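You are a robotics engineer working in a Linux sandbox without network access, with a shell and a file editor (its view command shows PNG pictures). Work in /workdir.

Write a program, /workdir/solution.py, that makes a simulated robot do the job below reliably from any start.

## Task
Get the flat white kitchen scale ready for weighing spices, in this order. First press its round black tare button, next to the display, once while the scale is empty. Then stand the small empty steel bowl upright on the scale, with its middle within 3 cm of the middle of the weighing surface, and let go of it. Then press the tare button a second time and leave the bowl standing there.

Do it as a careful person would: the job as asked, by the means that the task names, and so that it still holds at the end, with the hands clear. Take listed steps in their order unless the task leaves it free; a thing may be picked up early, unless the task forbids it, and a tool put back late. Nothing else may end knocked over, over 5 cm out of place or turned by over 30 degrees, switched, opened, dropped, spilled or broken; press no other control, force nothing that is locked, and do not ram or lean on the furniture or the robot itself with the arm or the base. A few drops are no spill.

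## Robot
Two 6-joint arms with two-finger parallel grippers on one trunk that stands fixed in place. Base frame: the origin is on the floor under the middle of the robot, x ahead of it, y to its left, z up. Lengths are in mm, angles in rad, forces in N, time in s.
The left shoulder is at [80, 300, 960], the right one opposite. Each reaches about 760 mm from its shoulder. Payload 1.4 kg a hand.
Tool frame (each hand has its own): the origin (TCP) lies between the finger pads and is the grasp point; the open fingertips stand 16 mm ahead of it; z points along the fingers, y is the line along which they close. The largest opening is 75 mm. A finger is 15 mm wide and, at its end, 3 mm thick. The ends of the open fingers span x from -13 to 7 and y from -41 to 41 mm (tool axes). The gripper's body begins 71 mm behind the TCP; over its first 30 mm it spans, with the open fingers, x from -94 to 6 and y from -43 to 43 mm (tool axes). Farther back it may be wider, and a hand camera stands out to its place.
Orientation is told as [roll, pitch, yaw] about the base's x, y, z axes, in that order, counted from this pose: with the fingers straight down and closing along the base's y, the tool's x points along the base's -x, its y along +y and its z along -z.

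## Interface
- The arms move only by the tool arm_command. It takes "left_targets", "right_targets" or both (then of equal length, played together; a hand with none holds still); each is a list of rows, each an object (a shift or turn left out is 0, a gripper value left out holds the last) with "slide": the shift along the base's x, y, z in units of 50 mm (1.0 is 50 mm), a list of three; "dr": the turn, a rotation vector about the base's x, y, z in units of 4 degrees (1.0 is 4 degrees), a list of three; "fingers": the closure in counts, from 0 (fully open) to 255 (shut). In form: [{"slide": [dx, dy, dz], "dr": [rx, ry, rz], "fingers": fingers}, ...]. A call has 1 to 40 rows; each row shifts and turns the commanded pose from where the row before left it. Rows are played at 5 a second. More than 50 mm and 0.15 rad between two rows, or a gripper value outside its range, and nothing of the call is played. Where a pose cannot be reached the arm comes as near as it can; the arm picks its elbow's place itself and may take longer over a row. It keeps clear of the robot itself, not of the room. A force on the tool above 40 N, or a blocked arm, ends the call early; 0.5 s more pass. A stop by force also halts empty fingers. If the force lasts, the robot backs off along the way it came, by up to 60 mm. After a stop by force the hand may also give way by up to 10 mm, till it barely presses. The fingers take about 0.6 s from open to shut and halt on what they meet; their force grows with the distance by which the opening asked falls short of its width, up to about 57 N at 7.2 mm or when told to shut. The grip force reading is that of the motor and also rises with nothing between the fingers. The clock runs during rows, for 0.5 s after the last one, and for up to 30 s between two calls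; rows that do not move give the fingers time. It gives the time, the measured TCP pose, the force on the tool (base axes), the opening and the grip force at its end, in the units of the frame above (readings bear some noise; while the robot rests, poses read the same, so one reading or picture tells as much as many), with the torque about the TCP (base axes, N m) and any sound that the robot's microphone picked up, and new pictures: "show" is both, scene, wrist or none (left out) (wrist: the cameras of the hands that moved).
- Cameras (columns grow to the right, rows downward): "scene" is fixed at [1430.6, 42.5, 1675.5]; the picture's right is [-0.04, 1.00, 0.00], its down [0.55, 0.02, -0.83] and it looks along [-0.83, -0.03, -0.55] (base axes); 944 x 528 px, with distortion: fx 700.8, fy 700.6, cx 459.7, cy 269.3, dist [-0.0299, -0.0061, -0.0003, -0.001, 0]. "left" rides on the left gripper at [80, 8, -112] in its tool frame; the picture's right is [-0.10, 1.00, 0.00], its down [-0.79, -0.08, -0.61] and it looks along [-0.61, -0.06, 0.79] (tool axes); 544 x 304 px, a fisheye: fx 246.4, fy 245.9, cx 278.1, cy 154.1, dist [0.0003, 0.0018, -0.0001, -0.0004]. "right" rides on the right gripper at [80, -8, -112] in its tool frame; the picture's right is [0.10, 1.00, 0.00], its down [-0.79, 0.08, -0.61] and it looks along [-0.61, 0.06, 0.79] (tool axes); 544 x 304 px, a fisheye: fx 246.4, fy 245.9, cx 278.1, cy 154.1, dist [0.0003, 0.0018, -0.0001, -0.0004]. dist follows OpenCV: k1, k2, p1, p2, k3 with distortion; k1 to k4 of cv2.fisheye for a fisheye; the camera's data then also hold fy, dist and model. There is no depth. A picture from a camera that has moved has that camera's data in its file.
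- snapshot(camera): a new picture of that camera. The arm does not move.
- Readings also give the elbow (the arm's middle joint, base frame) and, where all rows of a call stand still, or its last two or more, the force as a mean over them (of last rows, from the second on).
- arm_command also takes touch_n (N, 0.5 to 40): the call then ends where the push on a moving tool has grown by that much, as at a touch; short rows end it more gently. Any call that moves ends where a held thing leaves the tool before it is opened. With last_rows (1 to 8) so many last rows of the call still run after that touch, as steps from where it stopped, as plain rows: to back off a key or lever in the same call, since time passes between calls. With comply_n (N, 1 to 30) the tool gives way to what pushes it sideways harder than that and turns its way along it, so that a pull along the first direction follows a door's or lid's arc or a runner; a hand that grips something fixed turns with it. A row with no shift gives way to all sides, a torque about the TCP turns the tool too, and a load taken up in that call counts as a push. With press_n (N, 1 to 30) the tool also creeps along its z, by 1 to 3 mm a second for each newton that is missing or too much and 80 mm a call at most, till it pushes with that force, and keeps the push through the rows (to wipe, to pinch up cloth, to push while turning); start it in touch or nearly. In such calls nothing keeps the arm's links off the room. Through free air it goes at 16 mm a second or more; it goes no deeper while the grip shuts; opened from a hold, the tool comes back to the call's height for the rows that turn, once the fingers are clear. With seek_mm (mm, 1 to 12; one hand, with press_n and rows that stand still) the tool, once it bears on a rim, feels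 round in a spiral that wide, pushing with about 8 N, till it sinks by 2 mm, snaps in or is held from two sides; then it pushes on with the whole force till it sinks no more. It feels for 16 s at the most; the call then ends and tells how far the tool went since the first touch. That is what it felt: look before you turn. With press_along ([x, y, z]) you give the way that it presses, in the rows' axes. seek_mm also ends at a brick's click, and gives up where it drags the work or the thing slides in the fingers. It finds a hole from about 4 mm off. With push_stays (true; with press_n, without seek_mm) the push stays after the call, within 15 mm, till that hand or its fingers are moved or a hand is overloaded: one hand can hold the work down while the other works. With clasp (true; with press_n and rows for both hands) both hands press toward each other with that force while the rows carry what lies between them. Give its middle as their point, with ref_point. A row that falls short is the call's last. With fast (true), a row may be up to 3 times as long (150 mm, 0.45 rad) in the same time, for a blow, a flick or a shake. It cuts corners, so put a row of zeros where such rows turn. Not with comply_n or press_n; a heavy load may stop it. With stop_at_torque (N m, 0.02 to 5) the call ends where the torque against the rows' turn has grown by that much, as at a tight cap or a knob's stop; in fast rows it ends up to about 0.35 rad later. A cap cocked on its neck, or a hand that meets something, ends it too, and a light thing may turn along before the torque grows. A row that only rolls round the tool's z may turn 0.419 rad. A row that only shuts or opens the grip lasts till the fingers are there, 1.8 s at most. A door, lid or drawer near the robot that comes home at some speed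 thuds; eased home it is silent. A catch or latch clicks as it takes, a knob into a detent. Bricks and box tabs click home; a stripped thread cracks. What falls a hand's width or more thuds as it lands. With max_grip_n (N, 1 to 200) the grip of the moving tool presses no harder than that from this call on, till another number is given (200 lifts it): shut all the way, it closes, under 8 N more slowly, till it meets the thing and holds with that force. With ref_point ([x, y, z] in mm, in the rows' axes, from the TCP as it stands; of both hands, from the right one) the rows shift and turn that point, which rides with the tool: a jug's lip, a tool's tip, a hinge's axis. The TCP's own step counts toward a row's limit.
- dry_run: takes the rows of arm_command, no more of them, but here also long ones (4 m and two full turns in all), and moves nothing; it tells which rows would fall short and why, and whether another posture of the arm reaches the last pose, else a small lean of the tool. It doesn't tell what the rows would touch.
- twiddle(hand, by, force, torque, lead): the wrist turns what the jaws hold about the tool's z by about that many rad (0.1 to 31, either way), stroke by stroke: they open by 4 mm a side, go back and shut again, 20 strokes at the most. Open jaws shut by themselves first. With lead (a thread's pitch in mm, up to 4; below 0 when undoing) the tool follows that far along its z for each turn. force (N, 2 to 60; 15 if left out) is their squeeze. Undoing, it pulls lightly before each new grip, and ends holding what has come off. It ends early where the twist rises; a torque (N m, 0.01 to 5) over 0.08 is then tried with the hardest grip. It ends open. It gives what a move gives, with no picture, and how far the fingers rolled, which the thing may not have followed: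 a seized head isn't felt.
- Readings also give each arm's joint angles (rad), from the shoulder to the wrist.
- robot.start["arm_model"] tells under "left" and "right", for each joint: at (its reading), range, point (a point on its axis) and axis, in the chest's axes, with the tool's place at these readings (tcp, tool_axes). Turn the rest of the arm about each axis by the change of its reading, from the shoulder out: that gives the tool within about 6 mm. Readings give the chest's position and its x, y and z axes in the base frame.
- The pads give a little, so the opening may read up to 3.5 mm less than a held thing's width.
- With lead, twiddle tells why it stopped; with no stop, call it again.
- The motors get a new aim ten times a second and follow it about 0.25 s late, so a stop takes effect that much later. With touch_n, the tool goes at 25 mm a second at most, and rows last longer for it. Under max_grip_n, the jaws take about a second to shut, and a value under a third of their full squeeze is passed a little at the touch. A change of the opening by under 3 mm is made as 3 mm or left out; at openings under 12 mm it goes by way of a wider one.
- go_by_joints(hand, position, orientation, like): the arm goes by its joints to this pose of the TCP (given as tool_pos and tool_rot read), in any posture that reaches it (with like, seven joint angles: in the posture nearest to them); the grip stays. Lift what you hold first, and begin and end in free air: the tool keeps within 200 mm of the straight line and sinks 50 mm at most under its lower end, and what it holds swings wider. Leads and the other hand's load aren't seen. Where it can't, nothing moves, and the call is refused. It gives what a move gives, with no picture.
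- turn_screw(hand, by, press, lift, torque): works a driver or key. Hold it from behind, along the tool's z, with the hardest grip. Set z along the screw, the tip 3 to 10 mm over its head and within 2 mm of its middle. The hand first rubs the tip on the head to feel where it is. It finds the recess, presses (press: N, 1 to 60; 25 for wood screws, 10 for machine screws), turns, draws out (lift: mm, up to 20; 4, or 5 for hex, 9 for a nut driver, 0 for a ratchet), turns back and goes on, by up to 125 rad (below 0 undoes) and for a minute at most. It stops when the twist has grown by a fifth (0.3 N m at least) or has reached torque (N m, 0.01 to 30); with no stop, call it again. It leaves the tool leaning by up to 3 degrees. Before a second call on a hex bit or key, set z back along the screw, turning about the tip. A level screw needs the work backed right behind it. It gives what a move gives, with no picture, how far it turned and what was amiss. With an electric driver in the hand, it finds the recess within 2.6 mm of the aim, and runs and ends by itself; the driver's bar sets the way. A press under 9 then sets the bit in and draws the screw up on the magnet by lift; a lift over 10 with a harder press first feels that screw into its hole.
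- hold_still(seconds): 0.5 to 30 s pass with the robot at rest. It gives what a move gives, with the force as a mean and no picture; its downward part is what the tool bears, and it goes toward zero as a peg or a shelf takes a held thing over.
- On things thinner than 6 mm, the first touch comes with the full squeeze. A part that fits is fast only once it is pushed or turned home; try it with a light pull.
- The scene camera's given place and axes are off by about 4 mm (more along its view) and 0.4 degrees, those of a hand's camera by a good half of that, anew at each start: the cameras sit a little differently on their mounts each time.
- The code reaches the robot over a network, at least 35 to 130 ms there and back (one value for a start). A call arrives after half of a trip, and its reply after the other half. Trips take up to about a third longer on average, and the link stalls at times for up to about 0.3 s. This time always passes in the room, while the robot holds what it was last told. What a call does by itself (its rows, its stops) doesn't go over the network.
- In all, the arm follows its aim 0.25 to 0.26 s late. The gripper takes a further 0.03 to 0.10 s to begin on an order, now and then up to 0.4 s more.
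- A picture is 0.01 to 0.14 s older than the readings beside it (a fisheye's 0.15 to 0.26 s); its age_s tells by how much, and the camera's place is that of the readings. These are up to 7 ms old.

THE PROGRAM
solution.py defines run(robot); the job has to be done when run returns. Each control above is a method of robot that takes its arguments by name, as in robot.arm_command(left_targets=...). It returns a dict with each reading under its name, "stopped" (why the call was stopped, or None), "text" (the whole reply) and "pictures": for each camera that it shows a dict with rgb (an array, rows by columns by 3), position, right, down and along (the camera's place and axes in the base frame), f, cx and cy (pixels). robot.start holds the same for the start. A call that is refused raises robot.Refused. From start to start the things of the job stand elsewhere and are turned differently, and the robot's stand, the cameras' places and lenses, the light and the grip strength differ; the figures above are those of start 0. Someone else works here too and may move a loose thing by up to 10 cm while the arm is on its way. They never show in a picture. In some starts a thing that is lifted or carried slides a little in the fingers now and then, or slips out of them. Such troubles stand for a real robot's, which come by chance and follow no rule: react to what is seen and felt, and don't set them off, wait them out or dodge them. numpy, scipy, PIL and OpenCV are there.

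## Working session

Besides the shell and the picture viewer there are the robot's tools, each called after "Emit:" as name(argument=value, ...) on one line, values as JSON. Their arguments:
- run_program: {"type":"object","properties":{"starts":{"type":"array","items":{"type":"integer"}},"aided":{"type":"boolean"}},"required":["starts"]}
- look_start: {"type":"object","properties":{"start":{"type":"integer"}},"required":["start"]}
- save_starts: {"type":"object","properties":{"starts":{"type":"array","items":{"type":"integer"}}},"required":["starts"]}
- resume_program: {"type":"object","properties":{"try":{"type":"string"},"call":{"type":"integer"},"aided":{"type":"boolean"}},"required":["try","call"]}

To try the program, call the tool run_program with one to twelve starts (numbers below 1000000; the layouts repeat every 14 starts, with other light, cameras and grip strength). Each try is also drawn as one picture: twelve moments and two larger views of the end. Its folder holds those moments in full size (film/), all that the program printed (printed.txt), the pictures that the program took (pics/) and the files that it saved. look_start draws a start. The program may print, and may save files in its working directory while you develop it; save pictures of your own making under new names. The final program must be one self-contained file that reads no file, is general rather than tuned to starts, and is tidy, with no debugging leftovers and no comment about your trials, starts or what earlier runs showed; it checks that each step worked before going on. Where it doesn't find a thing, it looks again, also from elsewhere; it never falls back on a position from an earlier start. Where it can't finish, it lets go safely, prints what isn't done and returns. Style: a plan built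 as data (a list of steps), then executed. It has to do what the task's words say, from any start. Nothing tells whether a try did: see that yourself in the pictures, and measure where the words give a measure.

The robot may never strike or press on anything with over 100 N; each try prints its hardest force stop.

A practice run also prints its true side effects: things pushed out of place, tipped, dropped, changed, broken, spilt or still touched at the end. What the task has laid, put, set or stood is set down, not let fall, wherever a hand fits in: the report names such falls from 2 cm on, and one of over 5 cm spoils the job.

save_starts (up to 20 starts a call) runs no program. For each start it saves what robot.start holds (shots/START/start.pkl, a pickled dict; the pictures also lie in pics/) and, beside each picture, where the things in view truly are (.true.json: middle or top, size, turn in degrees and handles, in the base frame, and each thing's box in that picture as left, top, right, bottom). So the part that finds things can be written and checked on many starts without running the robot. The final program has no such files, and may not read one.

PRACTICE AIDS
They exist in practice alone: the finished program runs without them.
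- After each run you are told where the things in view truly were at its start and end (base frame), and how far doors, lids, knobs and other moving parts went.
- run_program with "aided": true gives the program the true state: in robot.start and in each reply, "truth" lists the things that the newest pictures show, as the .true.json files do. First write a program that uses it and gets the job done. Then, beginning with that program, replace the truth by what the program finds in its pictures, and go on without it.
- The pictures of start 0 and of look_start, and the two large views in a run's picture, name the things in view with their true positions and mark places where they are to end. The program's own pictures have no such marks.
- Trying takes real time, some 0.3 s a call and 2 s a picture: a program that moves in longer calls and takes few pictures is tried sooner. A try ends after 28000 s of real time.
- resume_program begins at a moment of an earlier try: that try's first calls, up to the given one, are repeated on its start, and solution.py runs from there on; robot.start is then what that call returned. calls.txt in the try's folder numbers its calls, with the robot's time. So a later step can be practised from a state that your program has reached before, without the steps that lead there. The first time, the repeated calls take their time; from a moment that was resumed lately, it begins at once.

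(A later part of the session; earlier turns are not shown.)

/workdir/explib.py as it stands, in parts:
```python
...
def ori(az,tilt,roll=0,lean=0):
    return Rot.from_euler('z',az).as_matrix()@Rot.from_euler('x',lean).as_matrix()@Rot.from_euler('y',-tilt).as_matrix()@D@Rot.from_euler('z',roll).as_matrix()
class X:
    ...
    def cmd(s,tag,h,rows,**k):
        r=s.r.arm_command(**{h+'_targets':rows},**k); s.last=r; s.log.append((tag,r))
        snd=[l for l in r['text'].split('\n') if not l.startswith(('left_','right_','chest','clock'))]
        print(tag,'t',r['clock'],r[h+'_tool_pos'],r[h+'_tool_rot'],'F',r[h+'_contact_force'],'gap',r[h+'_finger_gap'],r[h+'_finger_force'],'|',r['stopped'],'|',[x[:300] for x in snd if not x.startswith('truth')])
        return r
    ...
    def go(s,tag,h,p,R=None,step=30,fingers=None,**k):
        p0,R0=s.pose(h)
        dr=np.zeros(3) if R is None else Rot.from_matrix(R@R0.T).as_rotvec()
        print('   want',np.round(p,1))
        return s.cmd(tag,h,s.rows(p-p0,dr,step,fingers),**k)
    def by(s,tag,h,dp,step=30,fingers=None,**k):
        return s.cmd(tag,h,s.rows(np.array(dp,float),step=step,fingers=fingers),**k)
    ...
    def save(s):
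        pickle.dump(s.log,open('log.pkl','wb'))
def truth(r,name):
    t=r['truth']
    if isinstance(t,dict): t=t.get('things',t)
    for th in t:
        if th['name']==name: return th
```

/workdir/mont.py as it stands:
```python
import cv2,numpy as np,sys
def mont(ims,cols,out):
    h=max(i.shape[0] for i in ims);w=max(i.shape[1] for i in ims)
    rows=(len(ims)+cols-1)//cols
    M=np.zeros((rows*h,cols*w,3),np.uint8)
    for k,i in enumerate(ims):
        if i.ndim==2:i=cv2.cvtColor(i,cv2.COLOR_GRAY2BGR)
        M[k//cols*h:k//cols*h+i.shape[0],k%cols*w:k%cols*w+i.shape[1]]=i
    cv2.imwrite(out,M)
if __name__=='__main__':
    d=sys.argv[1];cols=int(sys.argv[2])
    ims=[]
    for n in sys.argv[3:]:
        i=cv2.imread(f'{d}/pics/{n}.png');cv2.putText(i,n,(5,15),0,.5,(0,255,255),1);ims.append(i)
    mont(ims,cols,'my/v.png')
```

View /workdir/my/v.png

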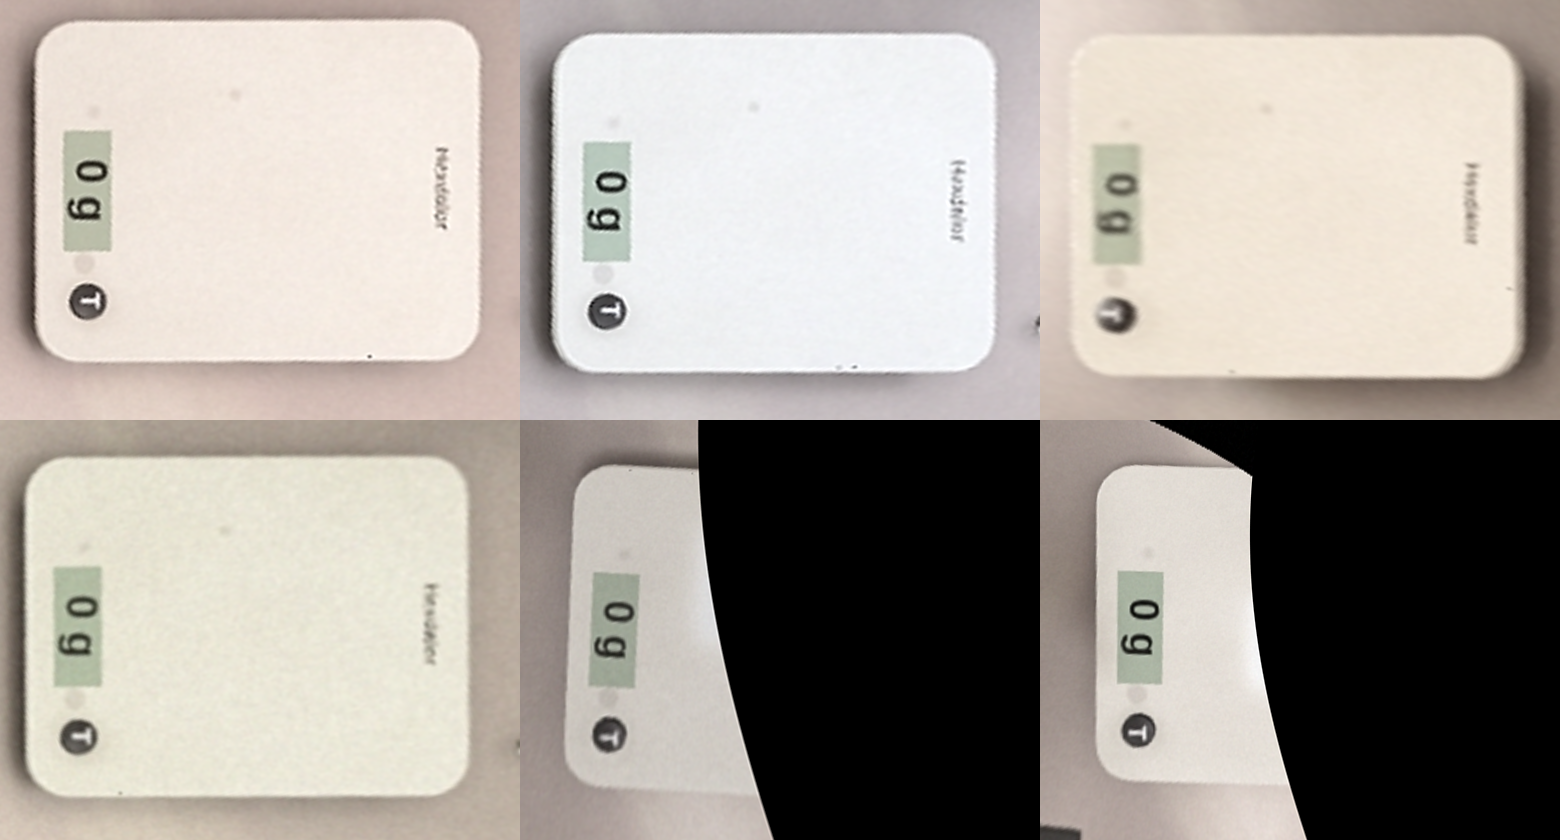

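```bash
cd /workdir; mkdir -p parts; cat > parts/a_cam.py <<'E'
# ---------------------------------------------------------------- cameras

def unit(v):
    return v / (np.linalg.norm(v, axis=-1, keepdims=True) + 1e-9)


def turn(axis, angle):
    return Rotation.from_euler(axis, angle).as_matrix()


def ring(radius, count):
    """Points of a level circle about the origin."""
    a = np.linspace(0, 2 * np.pi, count, endpoint=False)
    return radius * np.stack([np.cos(a), np.sin(a), 0 * a], -1)


def sample(image, uv):
    """Values of a one-channel image at pixel positions; NaN outside."""
    return map_coordinates(image, [uv[..., 1], uv[..., 0]], order=1, cval=np.nan)


class View:
    """A picture with its camera model."""

    def __init__(self, picture):
        self.position = np.array(picture["position"], float)
        u, _, vt = np.linalg.svd(np.array([picture[k] for k in ("right", "down", "along")], float))
        self.axes = u @ vt
        self.focal = np.array([picture["f"], picture.get("fy", picture["f"])])
        self.centre = np.array([picture["cx"], picture["cy"]])
        self.dist = np.append(np.array(picture.get("dist", []), float), np.zeros(5))
        self.on_hand = picture.get("model") == "fisheye"
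        rgb = np.asarray(picture["rgb"], np.float32)
        self.light = np.log(cv2.GaussianBlur(rgb.mean(2), (0, 0), 0.6) + 20)
        r, g, b = np.log(cv2.GaussianBlur(rgb, (0, 0), 0.9) + 20).transpose(2, 0, 1)
        self.green = g - (r + b) / 2
        self.warm = r - b

    def project(self, points):
        q = (np.asarray(points, float) - self.position) @ self.axes.T
        k = self.dist
        if self.on_hand:
            r = np.hypot(q[..., 0], q[..., 1]) + 1e-9
            t = np.arctan2(r, q[..., 2])
            xy = q[..., :2] * (t * np.polyval([k[3], k[2], k[1], k[0], 1], t * t) / r)[..., None]
        else:
            depth = np.maximum(q[..., 2], 1.0)
            x, y = np.clip(q[..., 0] / depth, -1.5, 1.5), np.clip(q[..., 1] / depth, -1.5, 1.5)
            r2 = x * x + y * y
            gain = np.polyval([k[4], k[1], k[0], 1], r2)
            xy = np.stack([x * gain + 2 * k[2] * x * y + k[3] * (r2 + 2 * x * x),
                           y * gain + 2 * k[3] * x * y + k[2] * (r2 + 2 * y * y)], -1)
        return xy * self.focal + self.centre

    def values(self, channel, points):
        return sample(channel, self.project(points))


def level_grid(middle, reach, height, step):
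    """A square grid of points on a level plane."""
    d = np.arange(-reach, reach + step, step)
    x, y = np.meshgrid(middle[0] + d, middle[1] + d, indexing="ij")
    return np.stack([x, y, np.full_like(x, height)], -1)


def peaks(score, spacing, count):
    """Flat indices of the highest local maxima."""
    score = np.nan_to_num(score, nan=-np.inf)
    found = np.flatnonzero((score == maximum_filter(score, spacing)) & np.isfinite(score))
    return found[np.argsort(-score.ravel()[found])[:count]]


def fit_edges(view, outline, guess, spread, reaches):
    """Fit a pose (x, y, z, roll, pitch, yaw) so that a model's outline lies on the picture's edges.

    outline(pose) gives points on the edges, points just beside them, and for each whether that
    side is lighter (1), darker (-1) or either (0). Returns the pose and, for each point, 1 where
    an edge was met, 0 where none was, and NaN where it is out of the picture.
    """
    pose = guess.copy()
    for reach in reaches:
        points, beside, sign = outline(pose)
        uv = view.project(points[:, 0])
        along = unit(view.project(points[:, 1]) - uv)
        normal = np.stack([along[:, 1], -along[:, 0]], -1)
        normal *= np.sign(((view.project(beside) - uv) * normal).sum(1))[:, None]
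        steps = np.arange(-reach - 0.5, reach + 0.6, 0.25)
        profile = sample(view.light, uv[:, None] + steps[None, :, None] * normal[:, None])
        slope = np.nan_to_num(profile[:, 4:] - profile[:, :-4])
        slope = np.where(sign[:, None] == 0, np.abs(slope), slope * sign[:, None])
        steps = steps[2:-2]
        crest = slope >= maximum_filter(slope, (1, 3))
        crest[:, [0, -1]] = False
        merit = np.sqrt(np.maximum(slope, 0)) * crest * np.exp(-0.7 * (steps / reach) ** 2)
        best = merit.argmax(1)
        strength = (slope * crest)[np.arange(len(best)), best]
        weight = np.clip((strength - 0.01) / 0.04, 0, 1)
        edge = uv + steps[best][:, None] * normal
        soft = max(0.5, reach / 4)

        def misses(p):
            return ((view.project(outline(p)[0][:, 0]) - edge) * normal).sum(1)

        for _ in range(3):
            miss = misses(pose)
            slopes = np.stack([misses(pose + 1e-3 * d) - miss for d in np.diag(spread)], 1) / 1e-3
            trust = weight / (1 + (miss / soft) ** 2) / (3 * soft) ** 2
            pull = slopes.T @ (trust * miss) + (pose - guess) / spread
            pose = pose - spread * np.linalg.solve(slopes.T @ (trust[:, None] * slopes) + np.eye(6), pull)
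    met = (np.abs(misses(pose)) < 1.0) & (weight > 0.3)
    return pose, np.where(np.isnan(profile).any(1), np.nan, met)


def placed(pose, points):
    """Points of a model, brought to a pose (x, y, z, roll, pitch, yaw)."""
    return points @ (turn("x", pose[3]) @ turn("y", pose[4]) @ turn("z", pose[5])).T + pose[:3]


def share(met):
    """The part of the outline in the picture that met an edge."""
    return np.nansum(met) / max(np.isfinite(met).sum(), 0.4 * len(met))


E
cat > parts/b_scale.py <<'E'
# ---------------------------------------------------------------- finding the scale

def rounded_box(half_x, half_y, radius, spacing):
    """Points along a rounded rectangle, and their outward normals."""
    points, normals = [], []
    for quarter in range(4):
        a, b = (half_x, half_y) if quarter % 2 == 0 else (half_y, half_x)
        straight = [([a, y, 0], [1, 0, 0]) for y in np.arange(radius - b + 2, b - radius - 1, spacing)]
        corner = [([a - radius, b - radius, 0] + radius * n, n) for n in ring(1, 20)[1:5] if radius]
        for point, normal in straight + corner:
            points.append(turn("z", quarter * np.pi / 2) @ point)
            normals.append(turn("z", quarter * np.pi / 2) @ normal)
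    return np.array(points), np.array(normals)


def scale_edges():
    """The edges of the top, the display and the button, in the scale's own frame."""
    top, top_out = rounded_box(*SCALE_HALF, SCALE_CORNER, 6)
    display, display_out = rounded_box(*DISPLAY_HALF, 0, 4)
    points = np.vstack([top, display + DISPLAY_AT, ring(BUTTON_RADIUS, 24) + BUTTON_AT - [0, 0, 1]])
    out = np.vstack([top_out, display_out, ring(1, 24)])
    sign = np.r_[np.zeros(len(top)), np.ones(len(display) + 24)]
    return np.stack([points, points + 0.5 * np.cross([0, 0, 1], out)], 1), points + 0.5 * out, sign


SCALE_EDGES = scale_edges()


def scale_outline(pose):
    points, beside, sign = SCALE_EDGES
    return placed(pose, points), placed(pose, beside), sign


def scale_guesses(view, middle, reach):
    """Likely poses of the scale: a dark round spot on white with a green display beside it."""
    grid = level_grid(middle, reach, TABLE_Z + SCALE_HEIGHT, 2.0)
    light = view.values(view.light, grid)
    seen = np.isfinite(light)
    light = np.where(seen, light, 0).astype(np.float32)
    spot = cv2.GaussianBlur(light, (0, 0), 7) - cv2.GaussianBlur(light, (0, 0), 3)
    spots = grid.reshape(-1, 3)[peaks(np.where(seen, spot, np.nan), 9, 150)]

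    button = BUTTON_AT * [1, 1, 0]
    parts = {"button": ring(6, 10),
             "collar": ring(14, 12),
             "display": np.array([[x, y, 0] for x in (-25, -21, 21, 25) for y in (-6, 0, 6)]) + DISPLAY_AT - button,
             "white": np.array([[x, y, 0] for x in (-50, -25, 0, 25, 50) for y in (-66, -56)]
                               + [[x, -86, 0] for x in (-62, -50, 38)]) - button}
    shapes = [(yaw, size) for yaw in np.radians(np.arange(-180, 180, 4))
              for size in ((0.84, 0.92, 1, 1.09, 1.19) if view.on_hand else (1,))]
    frames = np.array([size * turn("z", yaw).T for yaw, size in shapes])
    uv = {name: view.project(spots[:, None, None] + points @ frames) for name, points in parts.items()}
    white = sample(view.light, uv["white"])
    green = sample(view.green, uv["display"]) - sample(view.green, uv["white"]).mean(-1, keepdims=True)
    dark = np.median(sample(view.light, uv["collar"]), -1) - sample(view.light, uv["button"]).mean(-1)
    score = (np.minimum(dark / 0.5, 1) * np.clip(green / 0.08, -1, 1).mean(-1) * (dark > 0)
             - 2 * white.std(-1) - np.abs(sample(view.light, uv["display"]).mean(-1) - white.mean(-1) + 0.15))
    score = np.nan_to_num(score, nan=-9)
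    guesses = []
    for i in np.argsort(-score.max(1))[:3]:
        yaw, size = shapes[score[i].argmax()]
        at = view.position + (spots[i] - view.position) / size
        if score[i].max() > 0:
            guesses.append(np.r_[at - turn("z", yaw) @ button, 0, 0, yaw])
    return guesses


def find_scale(view, middle, reach):
    """The pose of the scale's top, with its button within reach of middle, or None."""
    spread = np.array([15, 15, 12, 0.08, 0.08, 0.1] if view.on_hand else [15, 15, 4, 0.007, 0.007, 0.1])
    reaches = (14, 10, 7, 4, 3, 2) if view.on_hand else (6, 4, 3, 2)
    marks = SCALE_EDGES[2] > 0
    best, best_merit = None, 0
    for guess in scale_guesses(view, middle, reach):
        pose, met = fit_edges(view, scale_outline, guess, spread, reaches)
        merit = share(met[marks]) + share(met[~marks])
        if DEBUG: print('   scale', pose.round(2), round(share(met[marks]),2), round(share(met[~marks]),2))
        if share(met[marks]) > 0.55 and merit > max(best_merit, 1.0):
            best, best_merit = pose, merit
    return best


E
cat > parts/0_head.py <<'E'
import cv2
import numpy as np
from scipy.ndimage import map_coordinates, maximum_filter
from scipy.spatial.transform import Rotation
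DEBUG = False
TABLE_Z = 900.0
SCALE_HEIGHT = 18.0
SCALE_HALF, SCALE_CORNER = (85.0, 110.0), 21.0
DISPLAY_AT, DISPLAY_HALF = np.array([0.0, -86.0, 0.0]), (30.0, 12.0)
BUTTON_AT, BUTTON_RADIUS = np.array([55.0, -86.0, 3.0]), 9.0
PAN_AT = np.array([0.0, 18.0, 0.0])
BOWL_RADIUS, BOWL_HEIGHT = 37.5, 37.0
E
cat > t_scale.py <<'E'
import pickle,json,time,glob
exec(''.join(open('parts/'+f).read() for f in('0_head.py','a_cam.py','b_scale.py')))
np.set_printoptions(suppress=True,linewidth=160)
for s in range(20):
    st=pickle.load(open(f'shots/{s}/start.pkl','rb')); t=json.load(open(f'shots/{s}/pics/000_scene.true.json'))
    b=np.array(t['things'][0]['handles'][0]); t0=time.time()
    p=find_scale(View(st['pictures']['scene']),[600,0],500)
    print(s,None if p is None else ((placed(p,BUTTON_AT)-b).round(1),np.degrees(p[3:]).round(1)),round(time.time()-t0,1))
log=pickle.load(open('runs/002_start0/log.pkl','rb'));DEBUG=True
for tag,r in log[1:]:
    for h in('left','right'):
        if h in r['pictures']:
            p=find_scale(View(r['pictures'][h]),[655,-176],80)
            print(tag,r[h+'_tool_pos'],None if p is None else ((placed(p,BUTTON_AT)-[655,-176,921]).round(1),np.degrees(p[3:]).round(1)))
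E
python3 t_scale.py
```

```text
0 (array([-5.8, -2.6,  7.2]), array([-0.2,  0.5, -0.4])) 0.6
1 (array([-4.3, -1.1, -1.6]), array([-0. , -0. , -0.1])) 0.3
2 (array([ 3.5, -1. ,  7.3]), array([-0.4, -0.1,  0.4])) 0.3
3 (array([5.8, 4.2, 1.9]), array([ 0.1, -0.1, -0.2])) 0.2
4 (array([ 5.3,  9.6, -4.7]), array([0.3, 0. , 0.6])) 0.3
5 (array([-9.1, -2.2,  2.1]), array([0.1, 0.1, 0.2])) 0.3
6 (array([-3.9, -0.6,  2.4]), array([ 0.1, -0.2,  0.5])) 0.3
7 (array([-1.2,  2.9,  4.6]), array([-0.6,  0.1, -0.3])) 0.2
8 (array([0.4, 2.5, 2.1]), array([ 0.1, -0.2,  0.4])) 0.3
9 (array([0.1, 1.4, 0.7]), array([-0.7,  0.1, -0.3])) 0.2
10 (array([3. , 3.6, 1.6]), array([-0.1, -0.1,  0.3])) 0.3
11 (array([4.8, 2.4, 3.3]), array([ 0.2, -0.2,  0. ])) 0.3
12 (array([-9. ,  8.3, -1.7]), array([ 0.2, -0. , -0.1])) 0.3
13 (array([-1.6, -6.3,  0.8]), array([-0. , -0. ,  0.1])) 0.2
14 (array([ 0.8, -3.2,  2.1]), array([-0.1,  0.2, -0.1])) 0.3
15 (array([6.1, 4.6, 4.5]), array([ 0. ,  0.3, -0.3])) 0.3
16 (array([ 1. , -2.1, -3.4]), array([-0.1, -0.2,  0. ])) 0.3
17 (array([-0.2, -1.6, -5.1]), array([-0.3,  0.2,  0.2])) 0.3
18 (array([0.7, 0.8, 4.1]), array([ 0.2, -0.1, -0.4])) 0.3
19 (array([ 2.2,  0.9, -0.5]), array([-0.2,  0.4, -0.3])) 0.2
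   scale [606.81 -88.75 910.44   0.     0.03  -0.05] 0.85 1.0
   scale [ 638.65 -265.91  895.23    0.02    0.07    3.02] 0.35 0.21
hov [591.8, -194.0, 1032.5] (array([ 2.9, -1.1, -9.4]), array([ 0.2,  1.7, -2.6]))
   scale [603.16 -87.31 909.3    0.01   0.05  -0.02] 1.0 0.98
   scale [ 639.52 -270.52  887.02   -0.02    0.01    3.01] 0.24 0.09
hov2 [644.7, -177.4, 982.2] (array([  1.3,   1.5, -11.7]), array([ 0.4,  2.6, -1.3]))
   scale [602.19 -87.82 912.04   0.01   0.04  -0.02] 0.97 0.87
   scale [670.73 -98.58 918.23  -0.01   0.02  -0.4 ] 0.3 0.05
hov3 [650.4, -176.5, 958.7] (array([ 0.5,  1. , -8.8]), array([ 0.4,  2.3, -1.2]))
   scale [603.03 -87.99 912.66   0.01   0.04  -0.02] 0.92 0.89
   scale [ 679.81 -104.4   905.92    0.01   -0.     -0.4 ] 0.29 0.05
   scale [ 558.96 -103.78  888.48    0.01   -0.04    0.06] 0.23 0.13
dn [650.5, -176.7, 952.8] (array([ 1.1,  0.7, -8. ]), array([ 0.3,  2.4, -1.3]))
   scale [603.1  -88.46 913.16   0.01   0.04  -0.02] 0.91 0.8
dn [649.9, -176.9, 944.8] (array([ 1.5,  0.5, -8. ]), array([ 0.7,  2.3, -1.1]))
   scale [603.53 -88.73 912.08   0.01   0.04  -0.02] 0.86 0.94
   scale [618.26 -87.17 929.45   0.01  -0.01  -0.2 ] 0.18 0.12
   scale [558.7  -99.89 895.49  -0.01  -0.05   0.05] 0.2 0.36
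dn [650.8, -177.0, 937.6] (array([ 1.7,  0.1, -9.1]), array([ 0.5,  2.5, -1.3]))
   scale [606.31 -89.65 907.77   0.     0.04  -0.02] 0.56 0.76
   scale [614.45 -88.35 923.24   0.02  -0.    -0.17] 0.2 0.19
dn [650.6, -176.3, 929.2] (array([  4.5,  -0.8, -12.5]), array([ 0.1,  2.3, -1.2]))
   scale [600.97 -88.25 918.53   0.01   0.04  -0.02] 0.92 0.87
   scale [669.45 -98.51 930.18  -0.     0.01  -0.41] 0.24 0.06
   scale [ 652.11 -269.98  898.47   -0.09   -0.04    3.14] 0.29 0.15
up [649.3, -176.7, 970.6] (array([-0.7,  0.7, -2.5]), array([ 0.5,  2.5, -1.1]))
   scale [597.8  -90.12 902.4   -0.01   0.02  -0.01] 0.73 0.99
bh [466.3, 155.6, 1056.9] (array([ -2.7,  -0.4, -15.8]), array([-0.6,  1.2, -0.4]))
   scale [597.9  -87.89 903.43  -0.01   0.02  -0.01] 0.64 0.97
bh2 [466.3, 152.7, 993.8] (array([ -3. ,   1.5, -14.6]), array([-0.7,  1.1, -0.6]))
```

```bash
cd /workdir; cat > e2.py <<'E'
def run(robot):
    x=X(robot); np.set_printoptions(suppress=True,precision=1)
    def see(h,b):
        p=find_scale(View(x.last['pictures'][h]),b,60)
        if p is None: print('   not seen'); return None
        bb=placed(p,BUTTON_AT); P,R=x.pose(h); tip=P+R@[0,3,16]
        print('   button',bb,np.degrees(p[3:]),'tip-button',tip-bb)
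        return bb-tip
    try:
        b=np.array(truth(robot.start,'kitchen scale tare button')['handles'][0])
        w=np.array(truth(robot.start,'small steel bowl')['centre'])
        pan=np.array(truth(robot.start,'kitchen scale pan')['top'])
        x.by('upR','right',[0,0,140],fingers=255)
        x.by('upL','left',[0,0,140])
        az=np.arctan2(b[1]+300,b[0]-60)
        R=ori(az,rad(38),rad(90))
        x.go('hov','right',b+[-20,-5,100],R)
        x.go('hov2','right',b+[0,0,45]-16*R[:,2],R,show='wrist')
        for h in (25,14):
            d=see('right',b); x.by('al','right',d+[0,0,h],show='wrist')
        see('right',b)
        for i in range(16):
            x.by('dn','right',[0,0,-2],show='wrist' if i%2 else 'none')
            if i%2: see('right',b)
            if x.last['right_contact_force'][2]>14: break
        x.by('up','right',[0,0,60],show='wrist'); d=see('right',b)
        x.by('al','right',d+[0,0,20],show='wrist'); d=see('right',b)
        x.by('al','right',d+[0,0,10],show='wrist'); d=see('right',b)
        rows=x.rows(np.array([0,0,-30.]),step=2)+x.rows(np.array([0,0,45.]),step=15)
        x.cmd('touch','right',rows,touch_n=6,last_rows=3,show='wrist'); see('right',b)
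        x.go('away','right',np.array([400,-300,1080]),ori(0,rad(20)))
        az=np.arctan2(w[1]-300,w[0]-60)
        R=ori(az,rad(47))
        g=w+[0,0,14]+36*R[:,1]
        x.go('bh','left',g+[0,0,100],R,fingers=100)
        x.go('bh2','left',g+[0,0,45],R,show='wrist')
        p=find_scale(View(x.last['pictures']['left']),b,60); e=placed(p,BUTTON_AT)-b; print(e)
        x.go('bh3','left',g+e+[0,0,20],R,show='wrist')
        x.go('bh4','left',g+e,R,show='both')
        x.by('shut','left',[0,0,0],fingers=255,show='both')
        x.by('lift','left',[0,0,45],step=10,show='both')
        print(truth(x.last,'small steel bowl'))
    finally:
        x.save()
E
cat parts/0_head.py parts/a_cam.py parts/b_scale.py explib.py e2.py > solution.py
```

```text
(no output)
```

Emit:
run_program(starts=[0], aided=true)

```text
start 0: the program crashed; ended at 37 s after 29 calls; force stops 0; side effects: none; picture: runs/003_start0/film.png
truly, at the start (base frame, mm): kitchen scale tare button middle [655.0, -176.0, 919.0], slid to -0.0 (shut 0.0, open 2.0); small steel bowl middle [450.0, 122.0, 918.0], turned -20.0 degrees; kitchen scale pan top [600.0, -72.0, 918.0], turned 0.0 degrees; kitchen scale middle [600.0, -90.0, 909.0], turned 0.0 degrees; spoon middle [665.0, 150.0, 909.0], turned 86.0 degrees; small dough ball middle [698.0, 379.0, 914.0]
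truly, at the end (base frame, mm): kitchen scale tare button middle [655.0, -176.0, 919.0], slid to -0.0 (shut 0.0, open 2.0); small steel bowl middle [450.0, 122.0, 918.0], turned -20.0 degrees; kitchen scale pan top [600.0, -72.0, 918.0], turned 0.0 degrees; spoon middle [665.0, 150.0, 909.0], turned 86.0 degrees; kitchen scale middle [600.0, -90.0, 909.0], turned 0.0 degrees; pastry brush middle [755.0, 170.0, 906.0], turned 94.0 degrees; small dough ball middle [698.0, 379.0, 914.0]; blue oil dish middle [880.0, 225.0, 924.0], turned 0.0 degrees; herb bowl middle [885.0, 80.0, 926.0], turned 0.0 degrees
truly, parts that move: kitchen scale tare button slides from 0 (shut) to 2 (open) mm: -0 at the start, -0 to 2 on the way, -0 at the end
31, -0.004, -1.366] F [-0.2, 0.0, 4.4] gap 0.0 42.0 | None | ["right joints allow a turn about the tool's z of: [0.524, -3.665]"]
   button [ 657.5 -176.1  911.5] [ 0.5  2.1 -1.1] tip-button [6.9 3.9 1.3]
up t 24.5 [640.8, -176.4, 940.1] [0.644, 0.005, -1.367] F [0.6, 0.4, -2.1] gap 0.0 42.2 | None | ["right joints allow a turn about the tool's z of: [0.524, -3.665]"]
   button [ 655.3 -176.2  914.2] [ 0.2  2.9 -1.3] tip-button [-2.7  2.3 14.9]
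al t 25.5 [646.2, -177.2, 955.1] [0.665, 0.004, -1.368] F [-1.5, -0.4, -2.0] gap 0.0 41.8 | None | ["right joints allow a turn about the tool's z of: [0.524, -3.665]"]
   button [ 658.  -177.1  915.4] [ 0.5  2.2 -1.5] tip-button [ 0.2  2.4 29. ]
al t 26.5 [646.2, -178.6, 942.7] [0.67, 0.002, -1.368] F [0.7, 0.6, 1.1] gap 0.0 42.1 | None | ["right joints allow a turn about the tool's z of: [0.524, -3.665]"]
   button [ 657.2 -178.2  911.5] [ 0.5  2.5 -1.5] tip-button [ 1.1  2.1 20.5]
touch t 29.1 [645.0, -178.6, 974.1] [0.654, 0.002, -1.368] F [-6.2, -1.1, -4.1] gap 0.0 42.0 | None | ["right joints allow a turn about the tool's z of: [0.524, -1.047]", 'a touch in row 4; it went on from row 16']
   button [ 655.2 -177.7  915. ] [ 0.3  2.5 -1.5] tip-button [ 1.7  1.5 48.2]
   want [ 400 -300 1080]
away t 32.9 [405.2, -298.9, 1089.3] [0.025, -0.356, 0.002] F [5.5, 0.6, 3.4] gap 0.0 42.0 | None | ["right joints allow a turn about the tool's z of: [2.094, -2.094]"]
   want [ 464.9  154.8 1032. ]
bh t 35.5 [464.9, 158.4, 1037.8] [-0.002, -0.825, -0.417] F [3.1, 0.4, 3.5] gap 46.1 0.1 | None | ["left joints allow a turn about the tool's z of: [1.92, -2.094]"]
   want [464.9 154.8 977. ]
bh2 t 36.8 [466.1, 152.6, 973.9] [-0.002, -0.82, -0.433] F [4.7, -1.1, 2.0] gap 46.1 0.0 | None | ["left joints allow a turn about the tool's z of: [1.92, -2.094]"]
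Traceback (most recent call last):
  File "solution.py", line 290, in run
    p=find_scale(View(x.last['pictures']['left']),b,60); e=placed(p,BUTTON_AT)-b; print(e)
                                                           ~~~~~~^^^^^^^^^^^^^
  File "solution.py", line 128, in placed
    return points @ (turn("x", pose[3]) @ turn("y", pose[4]) @ turn("z", pose[5])).T + pose[:3]
                               ~~~~^^^
TypeError: 'NoneType' object is not subscriptable
```

```bash
cd /workdir; d=$(ls -d runs/* | tail -1); sed -E 's/"(left|right) joints allow[^"]*"//' $d/printed.txt | cut -c1-260 | head -62; ls $d/pics | grep png | tr '\n' ' '
```

```text
upR t 1.6 [303.7, -300.0, 1023.4] [0.0, 0.007, 0.0] F [-4.1, -1.0, -3.5] gap 0.0 41.9 | None | []
upL t 3.2 [303.9, 300.3, 1023.2] [0.007, 0.005, -0.009] F [-6.0, -0.3, -4.0] gap 75.1 0.1 | None | []
   want [ 635. -181. 1021.]
hov t 6.8 [632.9, -185.0, 1024.9] [0.655, -0.002, -1.365] F [-12.5, -1.0, -5.3] gap 0.0 41.7 | None | []
   want [ 645.4 -178.   978.6]
hov2 t 7.8 [648.4, -177.7, 984.9] [0.686, -0.004, -1.368] F [-5.6, -1.4, 0.1] gap 0.0 41.9 | None | []
   button [ 655.4 -174.4  907.7] [ 0.5  2.5 -1.4] tip-button [ 5.2 -0.8 66.7]
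al t 8.9 [646.1, -177.5, 942.8] [0.682, -0.003, -1.367] F [0.9, 0.2, 2.2] gap 0.0 42.0 | None | []
   button [ 657.6 -174.8  911.4] [ 0.5  1.9 -1. ] tip-button [ 0.7 -0.2 20.8]
al t 9.8 [645.9, -177.4, 936.2] [0.682, -0.003, -1.367] F [5.8, -0.5, 2.7] gap 0.0 42.6 | None | []
   button [ 656.7 -175.1  911.7] [ 0.6  2.3 -1.1] tip-button [ 1.4  0.1 14. ]
dn t 10.8 [645.2, -176.2, 934.4] [0.682, -0.002, -1.365] F [0.3, -0.7, 1.8] gap 0.0 41.9 | None | []
dn t 11.6 [643.9, -176.4, 928.9] [0.677, -0.002, -1.365] F [-5.7, -1.7, 0.5] gap 0.0 41.6 | None | []
   button [ 657.  -175.5  912.4] [ 0.3  2.7 -1.5] tip-button [-1.   1.6  5.9]
dn t 12.6 [643.8, -176.6, 927.9] [0.679, -0.002, -1.365] F [3.3, 0.2, 1.6] gap 0.0 42.1 | None | []
dn t 13.3 [643.9, -176.6, 927.3] [0.679, -0.002, -1.365] F [-0.8, 0.0, 2.0] gap 0.0 41.6 | None | []
   button [ 657.3 -175.7  912.9] [ 0.2  2.4 -1.5] tip-button [-1.3  1.6  3.8]
dn t 14.2 [645.0, -176.6, 926.0] [0.684, -0.001, -1.367] F [3.5, -0.1, 3.0] gap 0.0 41.7 | None | []
dn t 15.0 [645.9, -176.2, 925.4] [0.69, -0.002, -1.367] F [-1.0, -0.9, 2.6] gap 0.0 42.1 | None | []
   button [ 657.4 -176.1  912.4] [ 0.5  2.7 -1.7] tip-button [0.7 2.4 2.6]
dn t 15.9 [646.7, -176.2, 925.6] [0.693, -0.002, -1.367] F [0.3, -0.9, 3.1] gap 0.0 41.7 | None | []
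dn t 16.7 [646.7, -175.8, 924.8] [0.696, -0.002, -1.367] F [0.2, 0.2, 2.8] gap 0.0 42.2 | None | [, 'heard: click']
   button [ 657.7 -175.8  912.3] [ 0.7  2.4 -1.3] tip-button [1.3 2.5 2.1]
dn t 17.6 [647.5, -175.8, 924.8] [0.7, -0.004, -1.367] F [-0.9, 0.0, 2.2] gap 0.0 42.1 | None | []
dn t 18.4 [648.2, -175.7, 924.4] [0.705, -0.004, -1.367] F [-0.7, -0.9, 3.1] gap 0.0 42.0 | None | []
   button [ 657.4 -175.8  912.2] [ 0.5  2.6 -1.5] tip-button [3.2 2.6 2. ]
dn t 19.3 [648.7, -175.5, 923.9] [0.709, -0.004, -1.367] F [0.2, -0.4, 3.3] gap 0.0 42.6 | None | []
dn t 20.1 [649.3, -175.2, 923.6] [0.714, -0.003, -1.367] F [4.3, 0.2, 4.2] gap 0.0 42.4 | None | []
   button [ 657.3 -175.6  911.7] [ 0.4  2.5 -1.4] tip-button [4.5 2.9 1.8]
dn t 21.0 [650.4, -175.1, 923.0] [0.721, -0.003, -1.367] F [-1.7, 0.3, 3.5] gap 0.0 42.5 | None | []
dn t 21.8 [650.9, -174.9, 922.9] [0.724, -0.004, -1.367] F [1.5, -0.5, 3.4] gap 0.0 42.6 | None | []
   not seen
dn t 22.6 [651.2, -175.0, 922.8] [0.726, -0.003, -1.367] F [0.4, -1.1, 5.3] gap 0.0 42.3 | None | []
dn t 23.4 [651.7, -174.8, 922.7] [0.731, -0.004, -1.366] F [-0.2, 0.0, 4.4] gap 0.0 42.0 | None | []
   button [ 657.5 -176.1  911.5] [ 0.5  2.1 -1.1] tip-button [6.9 3.9 1.3]
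up t 24.5 [640.8, -176.4, 940.1] [0.644, 0.005, -1.367] F [0.6, 0.4, -2.1] gap 0.0 42.2 | None | []
   button [ 655.3 -176.2  914.2] [ 0.2  2.9 -1.3] tip-button [-2.7  2.3 14.9]
al t 25.5 [646.2, -177.2, 955.1] [0.665, 0.004, -1.368] F [-1.5, -0.4, -2.0] gap 0.0 41.8 | None | []
   button [ 658.  -177.1  915.4] [ 0.5  2.2 -1.5] tip-button [ 0.2  2.4 29. ]
al t 26.5 [646.2, -178.6, 942.7] [0.67, 0.002, -1.368] F [0.7, 0.6, 1.1] gap 0.0 42.1 | None | []
   button [ 657.2 -178.2  911.5] [ 0.5  2.5 -1.5] tip-button [ 1.1  2.1 20.5]
touch t 29.1 [645.0, -178.6, 974.1] [0.654, 0.002, -1.368] F [-6.2, -1.1, -4.1] gap 0.0 42.0 | None | [, 'a touch in row 4; it went on from row 16']
   button [ 655.2 -177.7  915. ] [ 0.3  2.5 -1.5] tip-button [ 1.7  1.5 48.2]
   want [ 400 -300 1080]
away t 32.9 [405.2, -298.9, 1089.3] [0.025, -0.356, 0.002] F [5.5, 0.6, 3.4] gap 0.0 42.0 | None | []
   want [ 464.9  154.8 1032. ]
bh t 35.5 [464.9, 158.4, 1037.8] [-0.002, -0.825, -0.417] F [3.1, 0.4, 3.5] gap 46.1 0.1 | None | []
   want [464.9 154.8 977. ]
bh2 t 36.8 [466.1, 152.6, 973.9] [-0.002, -0.82, -0.433] F [4.7, -1.1, 2.0] gap 46.1 0.0 | None | []
Traceback (most recent call last):
  File "solution.py", line 290, in run
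    p=find_scale(View(x.last['pictures']['left']),b,60); e=placed(p,BUTTON_AT)-b; print(e)
                                                           ~~~~~~^^^^^^^^^^^^^
  File "solution.py", line 128, in placed
    return points @ (turn("x", pose[3]) @ turn("y", pose[4]) @ turn("z", pose[5])).T + pose[:3]
                               ~~~~^^^
TypeError: 'NoneType' object is not subscriptable
000_left.png 000_right.png 000_scene.png 005_right.png 006_right.png 007_right.png 009_right.png 012_right.png 014_right.png 016_right.png 019_right.png 021_right.png 023_right.png 026_right.png 027_right.png 028_right.png 029_right.png 030_right.png 035_left.png 
```

```bash
cd /workdir; sed -i "s/('left_','right_','chest','clock')/('left_','right_','chest','clock','left joints allow','right joints allow')/" explib.py; cat > e3.py <<'E'
def run(robot):
    x=X(robot); np.set_printoptions(suppress=True,precision=1)
    def tb():
        t=truth(x.last,'small steel bowl'); print('   bowl',t and (t['centre'],t['tilt'],t['foot_top_z'],t['yaw']))
    try:
        b=np.array(truth(robot.start,'kitchen scale tare button')['handles'][0])
        w=np.array(truth(robot.start,'small steel bowl')['centre'])
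        pan=np.array(truth(robot.start,'kitchen scale pan')['top'])
        x.by('upL','left',[0,0,140])
        az=np.arctan2(w[1]-300,w[0]-60)
        x.go('look','left',w+[-20,0,130],ori(az,rad(15)),fingers=100,show='wrist')
        x.go('look2','left',w+[0,0,110],ori(az,rad(30)),show='wrist')
        R=ori(az,rad(47))
        g=w+[0,0,14]+36*R[:,1]
        x.go('bh','left',g+[0,0,80],R,show='wrist')
        p=find_scale(View(x.last['pictures']['left']),b,60); e=placed(p,PAN_AT)-pan; print(e,np.degrees(p[3:]))
        e[2]*=.7
        x.go('bh2','left',g+e+[0,0,45],R,show='wrist')
        x.go('bh3','left',g+e+[0,0,20],R,show='wrist')
        x.go('bh4','left',g+e,R,show='both');tb()
        x.by('shut','left',[0,0,0],fingers=255,show='both');tb()
        x.by('lift','left',[0,0,55],step=10,show='both');tb()
        az=np.arctan2(pan[1]-300,pan[0]-60)+rad(12)
        R=ori(az,rad(47))
        g=pan+[0,0,32]+36*R[:,1]-10*np.array([np.cos(az),np.sin(az),0])
        x.go('carry','left',g+[0,0,15],R,step=15,show='both');tb()
        for i in range(7):
            x.by('dn','left',[0,0,-7],show='both');tb()
        x.by('open','left',[0,0,0],fingers=150,show='both');tb()
        x.by('up','left',[-10,5,90],step=15,show='both');tb()
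    finally:
        x.save()
E
cat parts/0_head.py parts/a_cam.py parts/b_scale.py explib.py e3.py > solution.py
```

```text
(no output)
```

Emit:
run_program(starts=[0], aided=true)

```text
start 0: the program ran to its end; ended at 25 s after 19 calls; force stops 0; side effects: none; picture: runs/004_start0/film.png
truly, at the start (base frame, mm): kitchen scale tare button middle [655.0, -176.0, 919.0], slid to -0.0 (shut 0.0, open 2.0); small steel bowl middle [450.0, 122.0, 918.0], turned -20.0 degrees; kitchen scale pan top [600.0, -72.0, 918.0], turned 0.0 degrees; kitchen scale middle [600.0, -90.0, 909.0], turned 0.0 degrees; spoon middle [665.0, 150.0, 909.0], turned 86.0 degrees; small dough ball middle [698.0, 379.0, 914.0]
truly, at the end (base frame, mm): kitchen scale tare button middle [655.0, -176.0, 919.0], slid to -0.0 (shut 0.0, open 2.0); small steel bowl middle [605.0, -65.0, 936.0], turned 0.0 degrees; kitchen scale pan top [600.0, -72.0, 918.0], turned 0.0 degrees; kitchen scale middle [600.0, -90.0, 909.0], turned 0.0 degrees; spoon middle [665.0, 150.0, 909.0], turned 86.0 degrees; pastry brush middle [755.0, 170.0, 906.0], turned 94.0 degrees; herb bowl middle [885.0, 80.0, 926.0], turned 0.0 degrees; blue oil dish middle [880.0, 225.0, 924.0], turned 0.0 degrees; small dough ball middle [698.0, 379.0, 914.0]
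truly, parts that move: kitchen scale tare button slides from 0 (shut) to 2 (open) mm: -0 at the start, -0 to -0 on the way, -0 at the end
 [470.6 155.3 968.8]
bh2 t 7.6 [471.3, 155.1, 975.8] [0.0, -0.838, -0.433] F [1.0, -1.4, 2.5] gap 46.1 0.0 | None | []
   want [470.6 155.3 943.8]
bh3 t 8.6 [471.2, 154.2, 942.5] [0.0, -0.822, -0.434] F [-3.5, 2.5, 0.3] gap 46.1 0.1 | None | []
   want [470.6 155.3 923.8]
bh4 t 9.4 [470.1, 156.2, 924.5] [0.003, -0.815, -0.429] F [1.7, -0.6, 1.5] gap 46.1 0.1 | None | []
   bowl ([450.0, 122.0, 918.0], 0, [900.0, 937.0], -20.0)
shut t 10.7 [477.8, 150.4, 935.4] [-0.019, -0.862, -0.421] F [1.2, -1.0, 4.9] gap 5.5 57.1 | None | []
   bowl ([464.0, 120.0, 923.0], 14, [893.0, 953.0], -18.0)
lift t 12.5 [465.8, 156.9, 964.5] [-0.007, -0.784, -0.421] F [-0.2, 0.3, -2.9] gap 5.5 57.3 | None | []
   bowl ([452.0, 129.0, 950.0], 14, [922.0, 977.0], -17.0)
   want [604.6 -34.9 965. ]
carry t 16.3 [604.5, -31.5, 965.9] [0.014, -0.819, -0.408] F [-1.1, 1.4, -0.3] gap 4.1 57.5 | None | []
   bowl ([602.0, -68.0, 964.0], 14, [933.0, 995.0], -9.0)
dn t 17.1 [608.6, -34.2, 962.7] [0.009, -0.838, -0.402] F [2.5, -2.8, -0.5] gap 4.1 56.7 | None | []
   bowl ([599.0, -66.0, 941.0], 13, [911.0, 971.0], -8.0)
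dn t 17.9 [609.8, -34.9, 961.7] [0.003, -0.855, -0.398] F [0.7, -0.8, -0.2] gap 4.1 57.4 | None | []
   bowl ([601.0, -68.0, 941.0], 14, [910.0, 971.0], -8.0)
dn t 18.9 [613.1, -35.8, 961.3] [-0.003, -0.873, -0.391] F [10.8, -7.6, 4.5] gap 4.1 56.9 | None | []
   bowl ([604.0, -70.0, 941.0], 14, [910.0, 971.0], -8.0)
dn t 19.8 [613.5, -37.4, 960.9] [-0.007, -0.887, -0.389] F [5.9, -4.0, 3.2] gap 4.1 57.3 | None | []
   bowl ([606.0, -71.0, 941.0], 14, [910.0, 972.0], -8.0)
dn t 20.6 [615.8, -39.0, 960.4] [-0.014, -0.902, -0.382] F [5.3, -3.4, 3.9] gap 4.1 57.1 | None | []
   bowl ([608.0, -73.0, 941.0], 15, [910.0, 972.0], -8.0)
dn t 21.4 [617.7, -40.3, 959.5] [-0.021, -0.922, -0.377] F [5.2, -3.2, 5.0] gap 4.1 57.1 | None | []
   bowl ([610.0, -74.0, 941.0], 15, [910.0, 972.0], -8.0)
dn t 22.2 [619.9, -41.5, 959.3] [-0.03, -0.939, -0.368] F [8.9, -6.8, 7.1] gap 4.1 57.1 | None | []
   bowl ([613.0, -76.0, 941.0], 16, [910.0, 973.0], -8.0)
open t 23.3 [613.1, -37.1, 941.9] [-0.008, -0.89, -0.384] F [-3.4, 2.7, 0.9] gap 31.3 0.0 | None | []
   bowl ([613.0, -72.0, 939.0], 9, [913.0, 966.0], -2.0)
up t 25.1 [600.6, -29.1, 1003.0] [-0.002, -0.866, -0.391] F [2.9, -0.7, 1.8] gap 31.3 0.1 | None | ['left hand out of reach, approached as far as the arm can: row 6 (row 6: the arm is stretched; short by 7.0 mm and 0.0 rad)']
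   bowl ([605.0, -65.0, 936.0], 0, [918.0, 955.0], 0.0)
```

```bash
cd /workdir; d=$(ls -d runs/* | tail -1); cat $d/printed.txt | cut -c1-260 | head -28; ls $d/pics | grep left.png | tr '\n' ' '
```

```text
upL t 1.6 [303.5, 301.4, 1024.5] [0.007, 0.005, -0.011] F [-2.8, -0.3, -3.3] gap 75.1 0.1 | None | []
   want [ 430.  122. 1048.]
look t 3.9 [430.5, 124.0, 1050.5] [-0.004, -0.267, -0.421] F [-10.1, 5.7, -7.1] gap 46.1 0.1 | None | []
   want [ 450.  122. 1028.]
look2 t 5.1 [451.5, 116.8, 1024.4] [-0.002, -0.513, -0.433] F [5.7, -2.3, 3.5] gap 46.1 0.0 | None | []
   want [ 464.9  154.8 1012. ]
bh t 6.5 [464.6, 155.9, 1012.0] [0.005, -0.818, -0.422] F [4.2, -3.1, 1.6] gap 46.1 0.1 | None | []
[  5.6   0.5 -11.8] [-1.2  0.2 -0.5]
   want [470.6 155.3 968.8]
bh2 t 7.6 [471.3, 155.1, 975.8] [0.0, -0.838, -0.433] F [1.0, -1.4, 2.5] gap 46.1 0.0 | None | []
   want [470.6 155.3 943.8]
bh3 t 8.6 [471.2, 154.2, 942.5] [0.0, -0.822, -0.434] F [-3.5, 2.5, 0.3] gap 46.1 0.1 | None | []
   want [470.6 155.3 923.8]
bh4 t 9.4 [470.1, 156.2, 924.5] [0.003, -0.815, -0.429] F [1.7, -0.6, 1.5] gap 46.1 0.1 | None | []
   bowl ([450.0, 122.0, 918.0], 0, [900.0, 937.0], -20.0)
shut t 10.7 [477.8, 150.4, 935.4] [-0.019, -0.862, -0.421] F [1.2, -1.0, 4.9] gap 5.5 57.1 | None | []
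   bowl ([464.0, 120.0, 923.0], 14, [893.0, 953.0], -18.0)
lift t 12.5 [465.8, 156.9, 964.5] [-0.007, -0.784, -0.421] F [-0.2, 0.3, -2.9] gap 5.5 57.3 | None | []
   bowl ([452.0, 129.0, 950.0], 14, [922.0, 977.0], -17.0)
   want [604.6 -34.9 965. ]
carry t 16.3 [604.5, -31.5, 965.9] [0.014, -0.819, -0.408] F [-1.1, 1.4, -0.3] gap 4.1 57.5 | None | []
   bowl ([602.0, -68.0, 964.0], 14, [933.0, 995.0], -9.0)
dn t 17.1 [608.6, -34.2, 962.7] [0.009, -0.838, -0.402] F [2.5, -2.8, -0.5] gap 4.1 56.7 | None | []
   bowl ([599.0, -66.0, 941.0], 13, [911.0, 971.0], -8.0)
dn t 17.9 [609.8, -34.9, 961.7] [0.003, -0.855, -0.398] F [0.7, -0.8, -0.2] gap 4.1 57.4 | None | []
   bowl ([601.0, -68.0, 941.0], 14, [910.0, 971.0], -8.0)
dn t 18.9 [613.1, -35.8, 961.3] [-0.003, -0.873, -0.391] F [10.8, -7.6, 4.5] gap 4.1 56.9 | None | []
   bowl ([604.0, -70.0, 941.0], 14, [910.0, 971.0], -8.0)
000_left.png 002_left.png 003_left.png 005_left.png 006_left.png 007_left.png 008_left.png 009_left.png 010_left.png 011_left.png 012_left.png 013_left.png 014_left.png 015_left.png 016_left.png 017_left.png 018_left.png 019_left.png 020_left.png 
```

```bash
cd /workdir; python3 - <<'E'
import cv2
from mont import mont
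d='runs/004_start0/pics/'
ims=[]
for n in '002 003 005 006 007 008 009 010 011 012 019 020'.split():
    i=cv2.imread(d+n+'_left.png')[::-1,::-1][60:,72:472].copy();cv2.putText(i,n,(5,15),0,.5,(0,255,255),1);ims.append(i)
mont(ims,4,'my/v.png')
E
```

```text
(no output)
```

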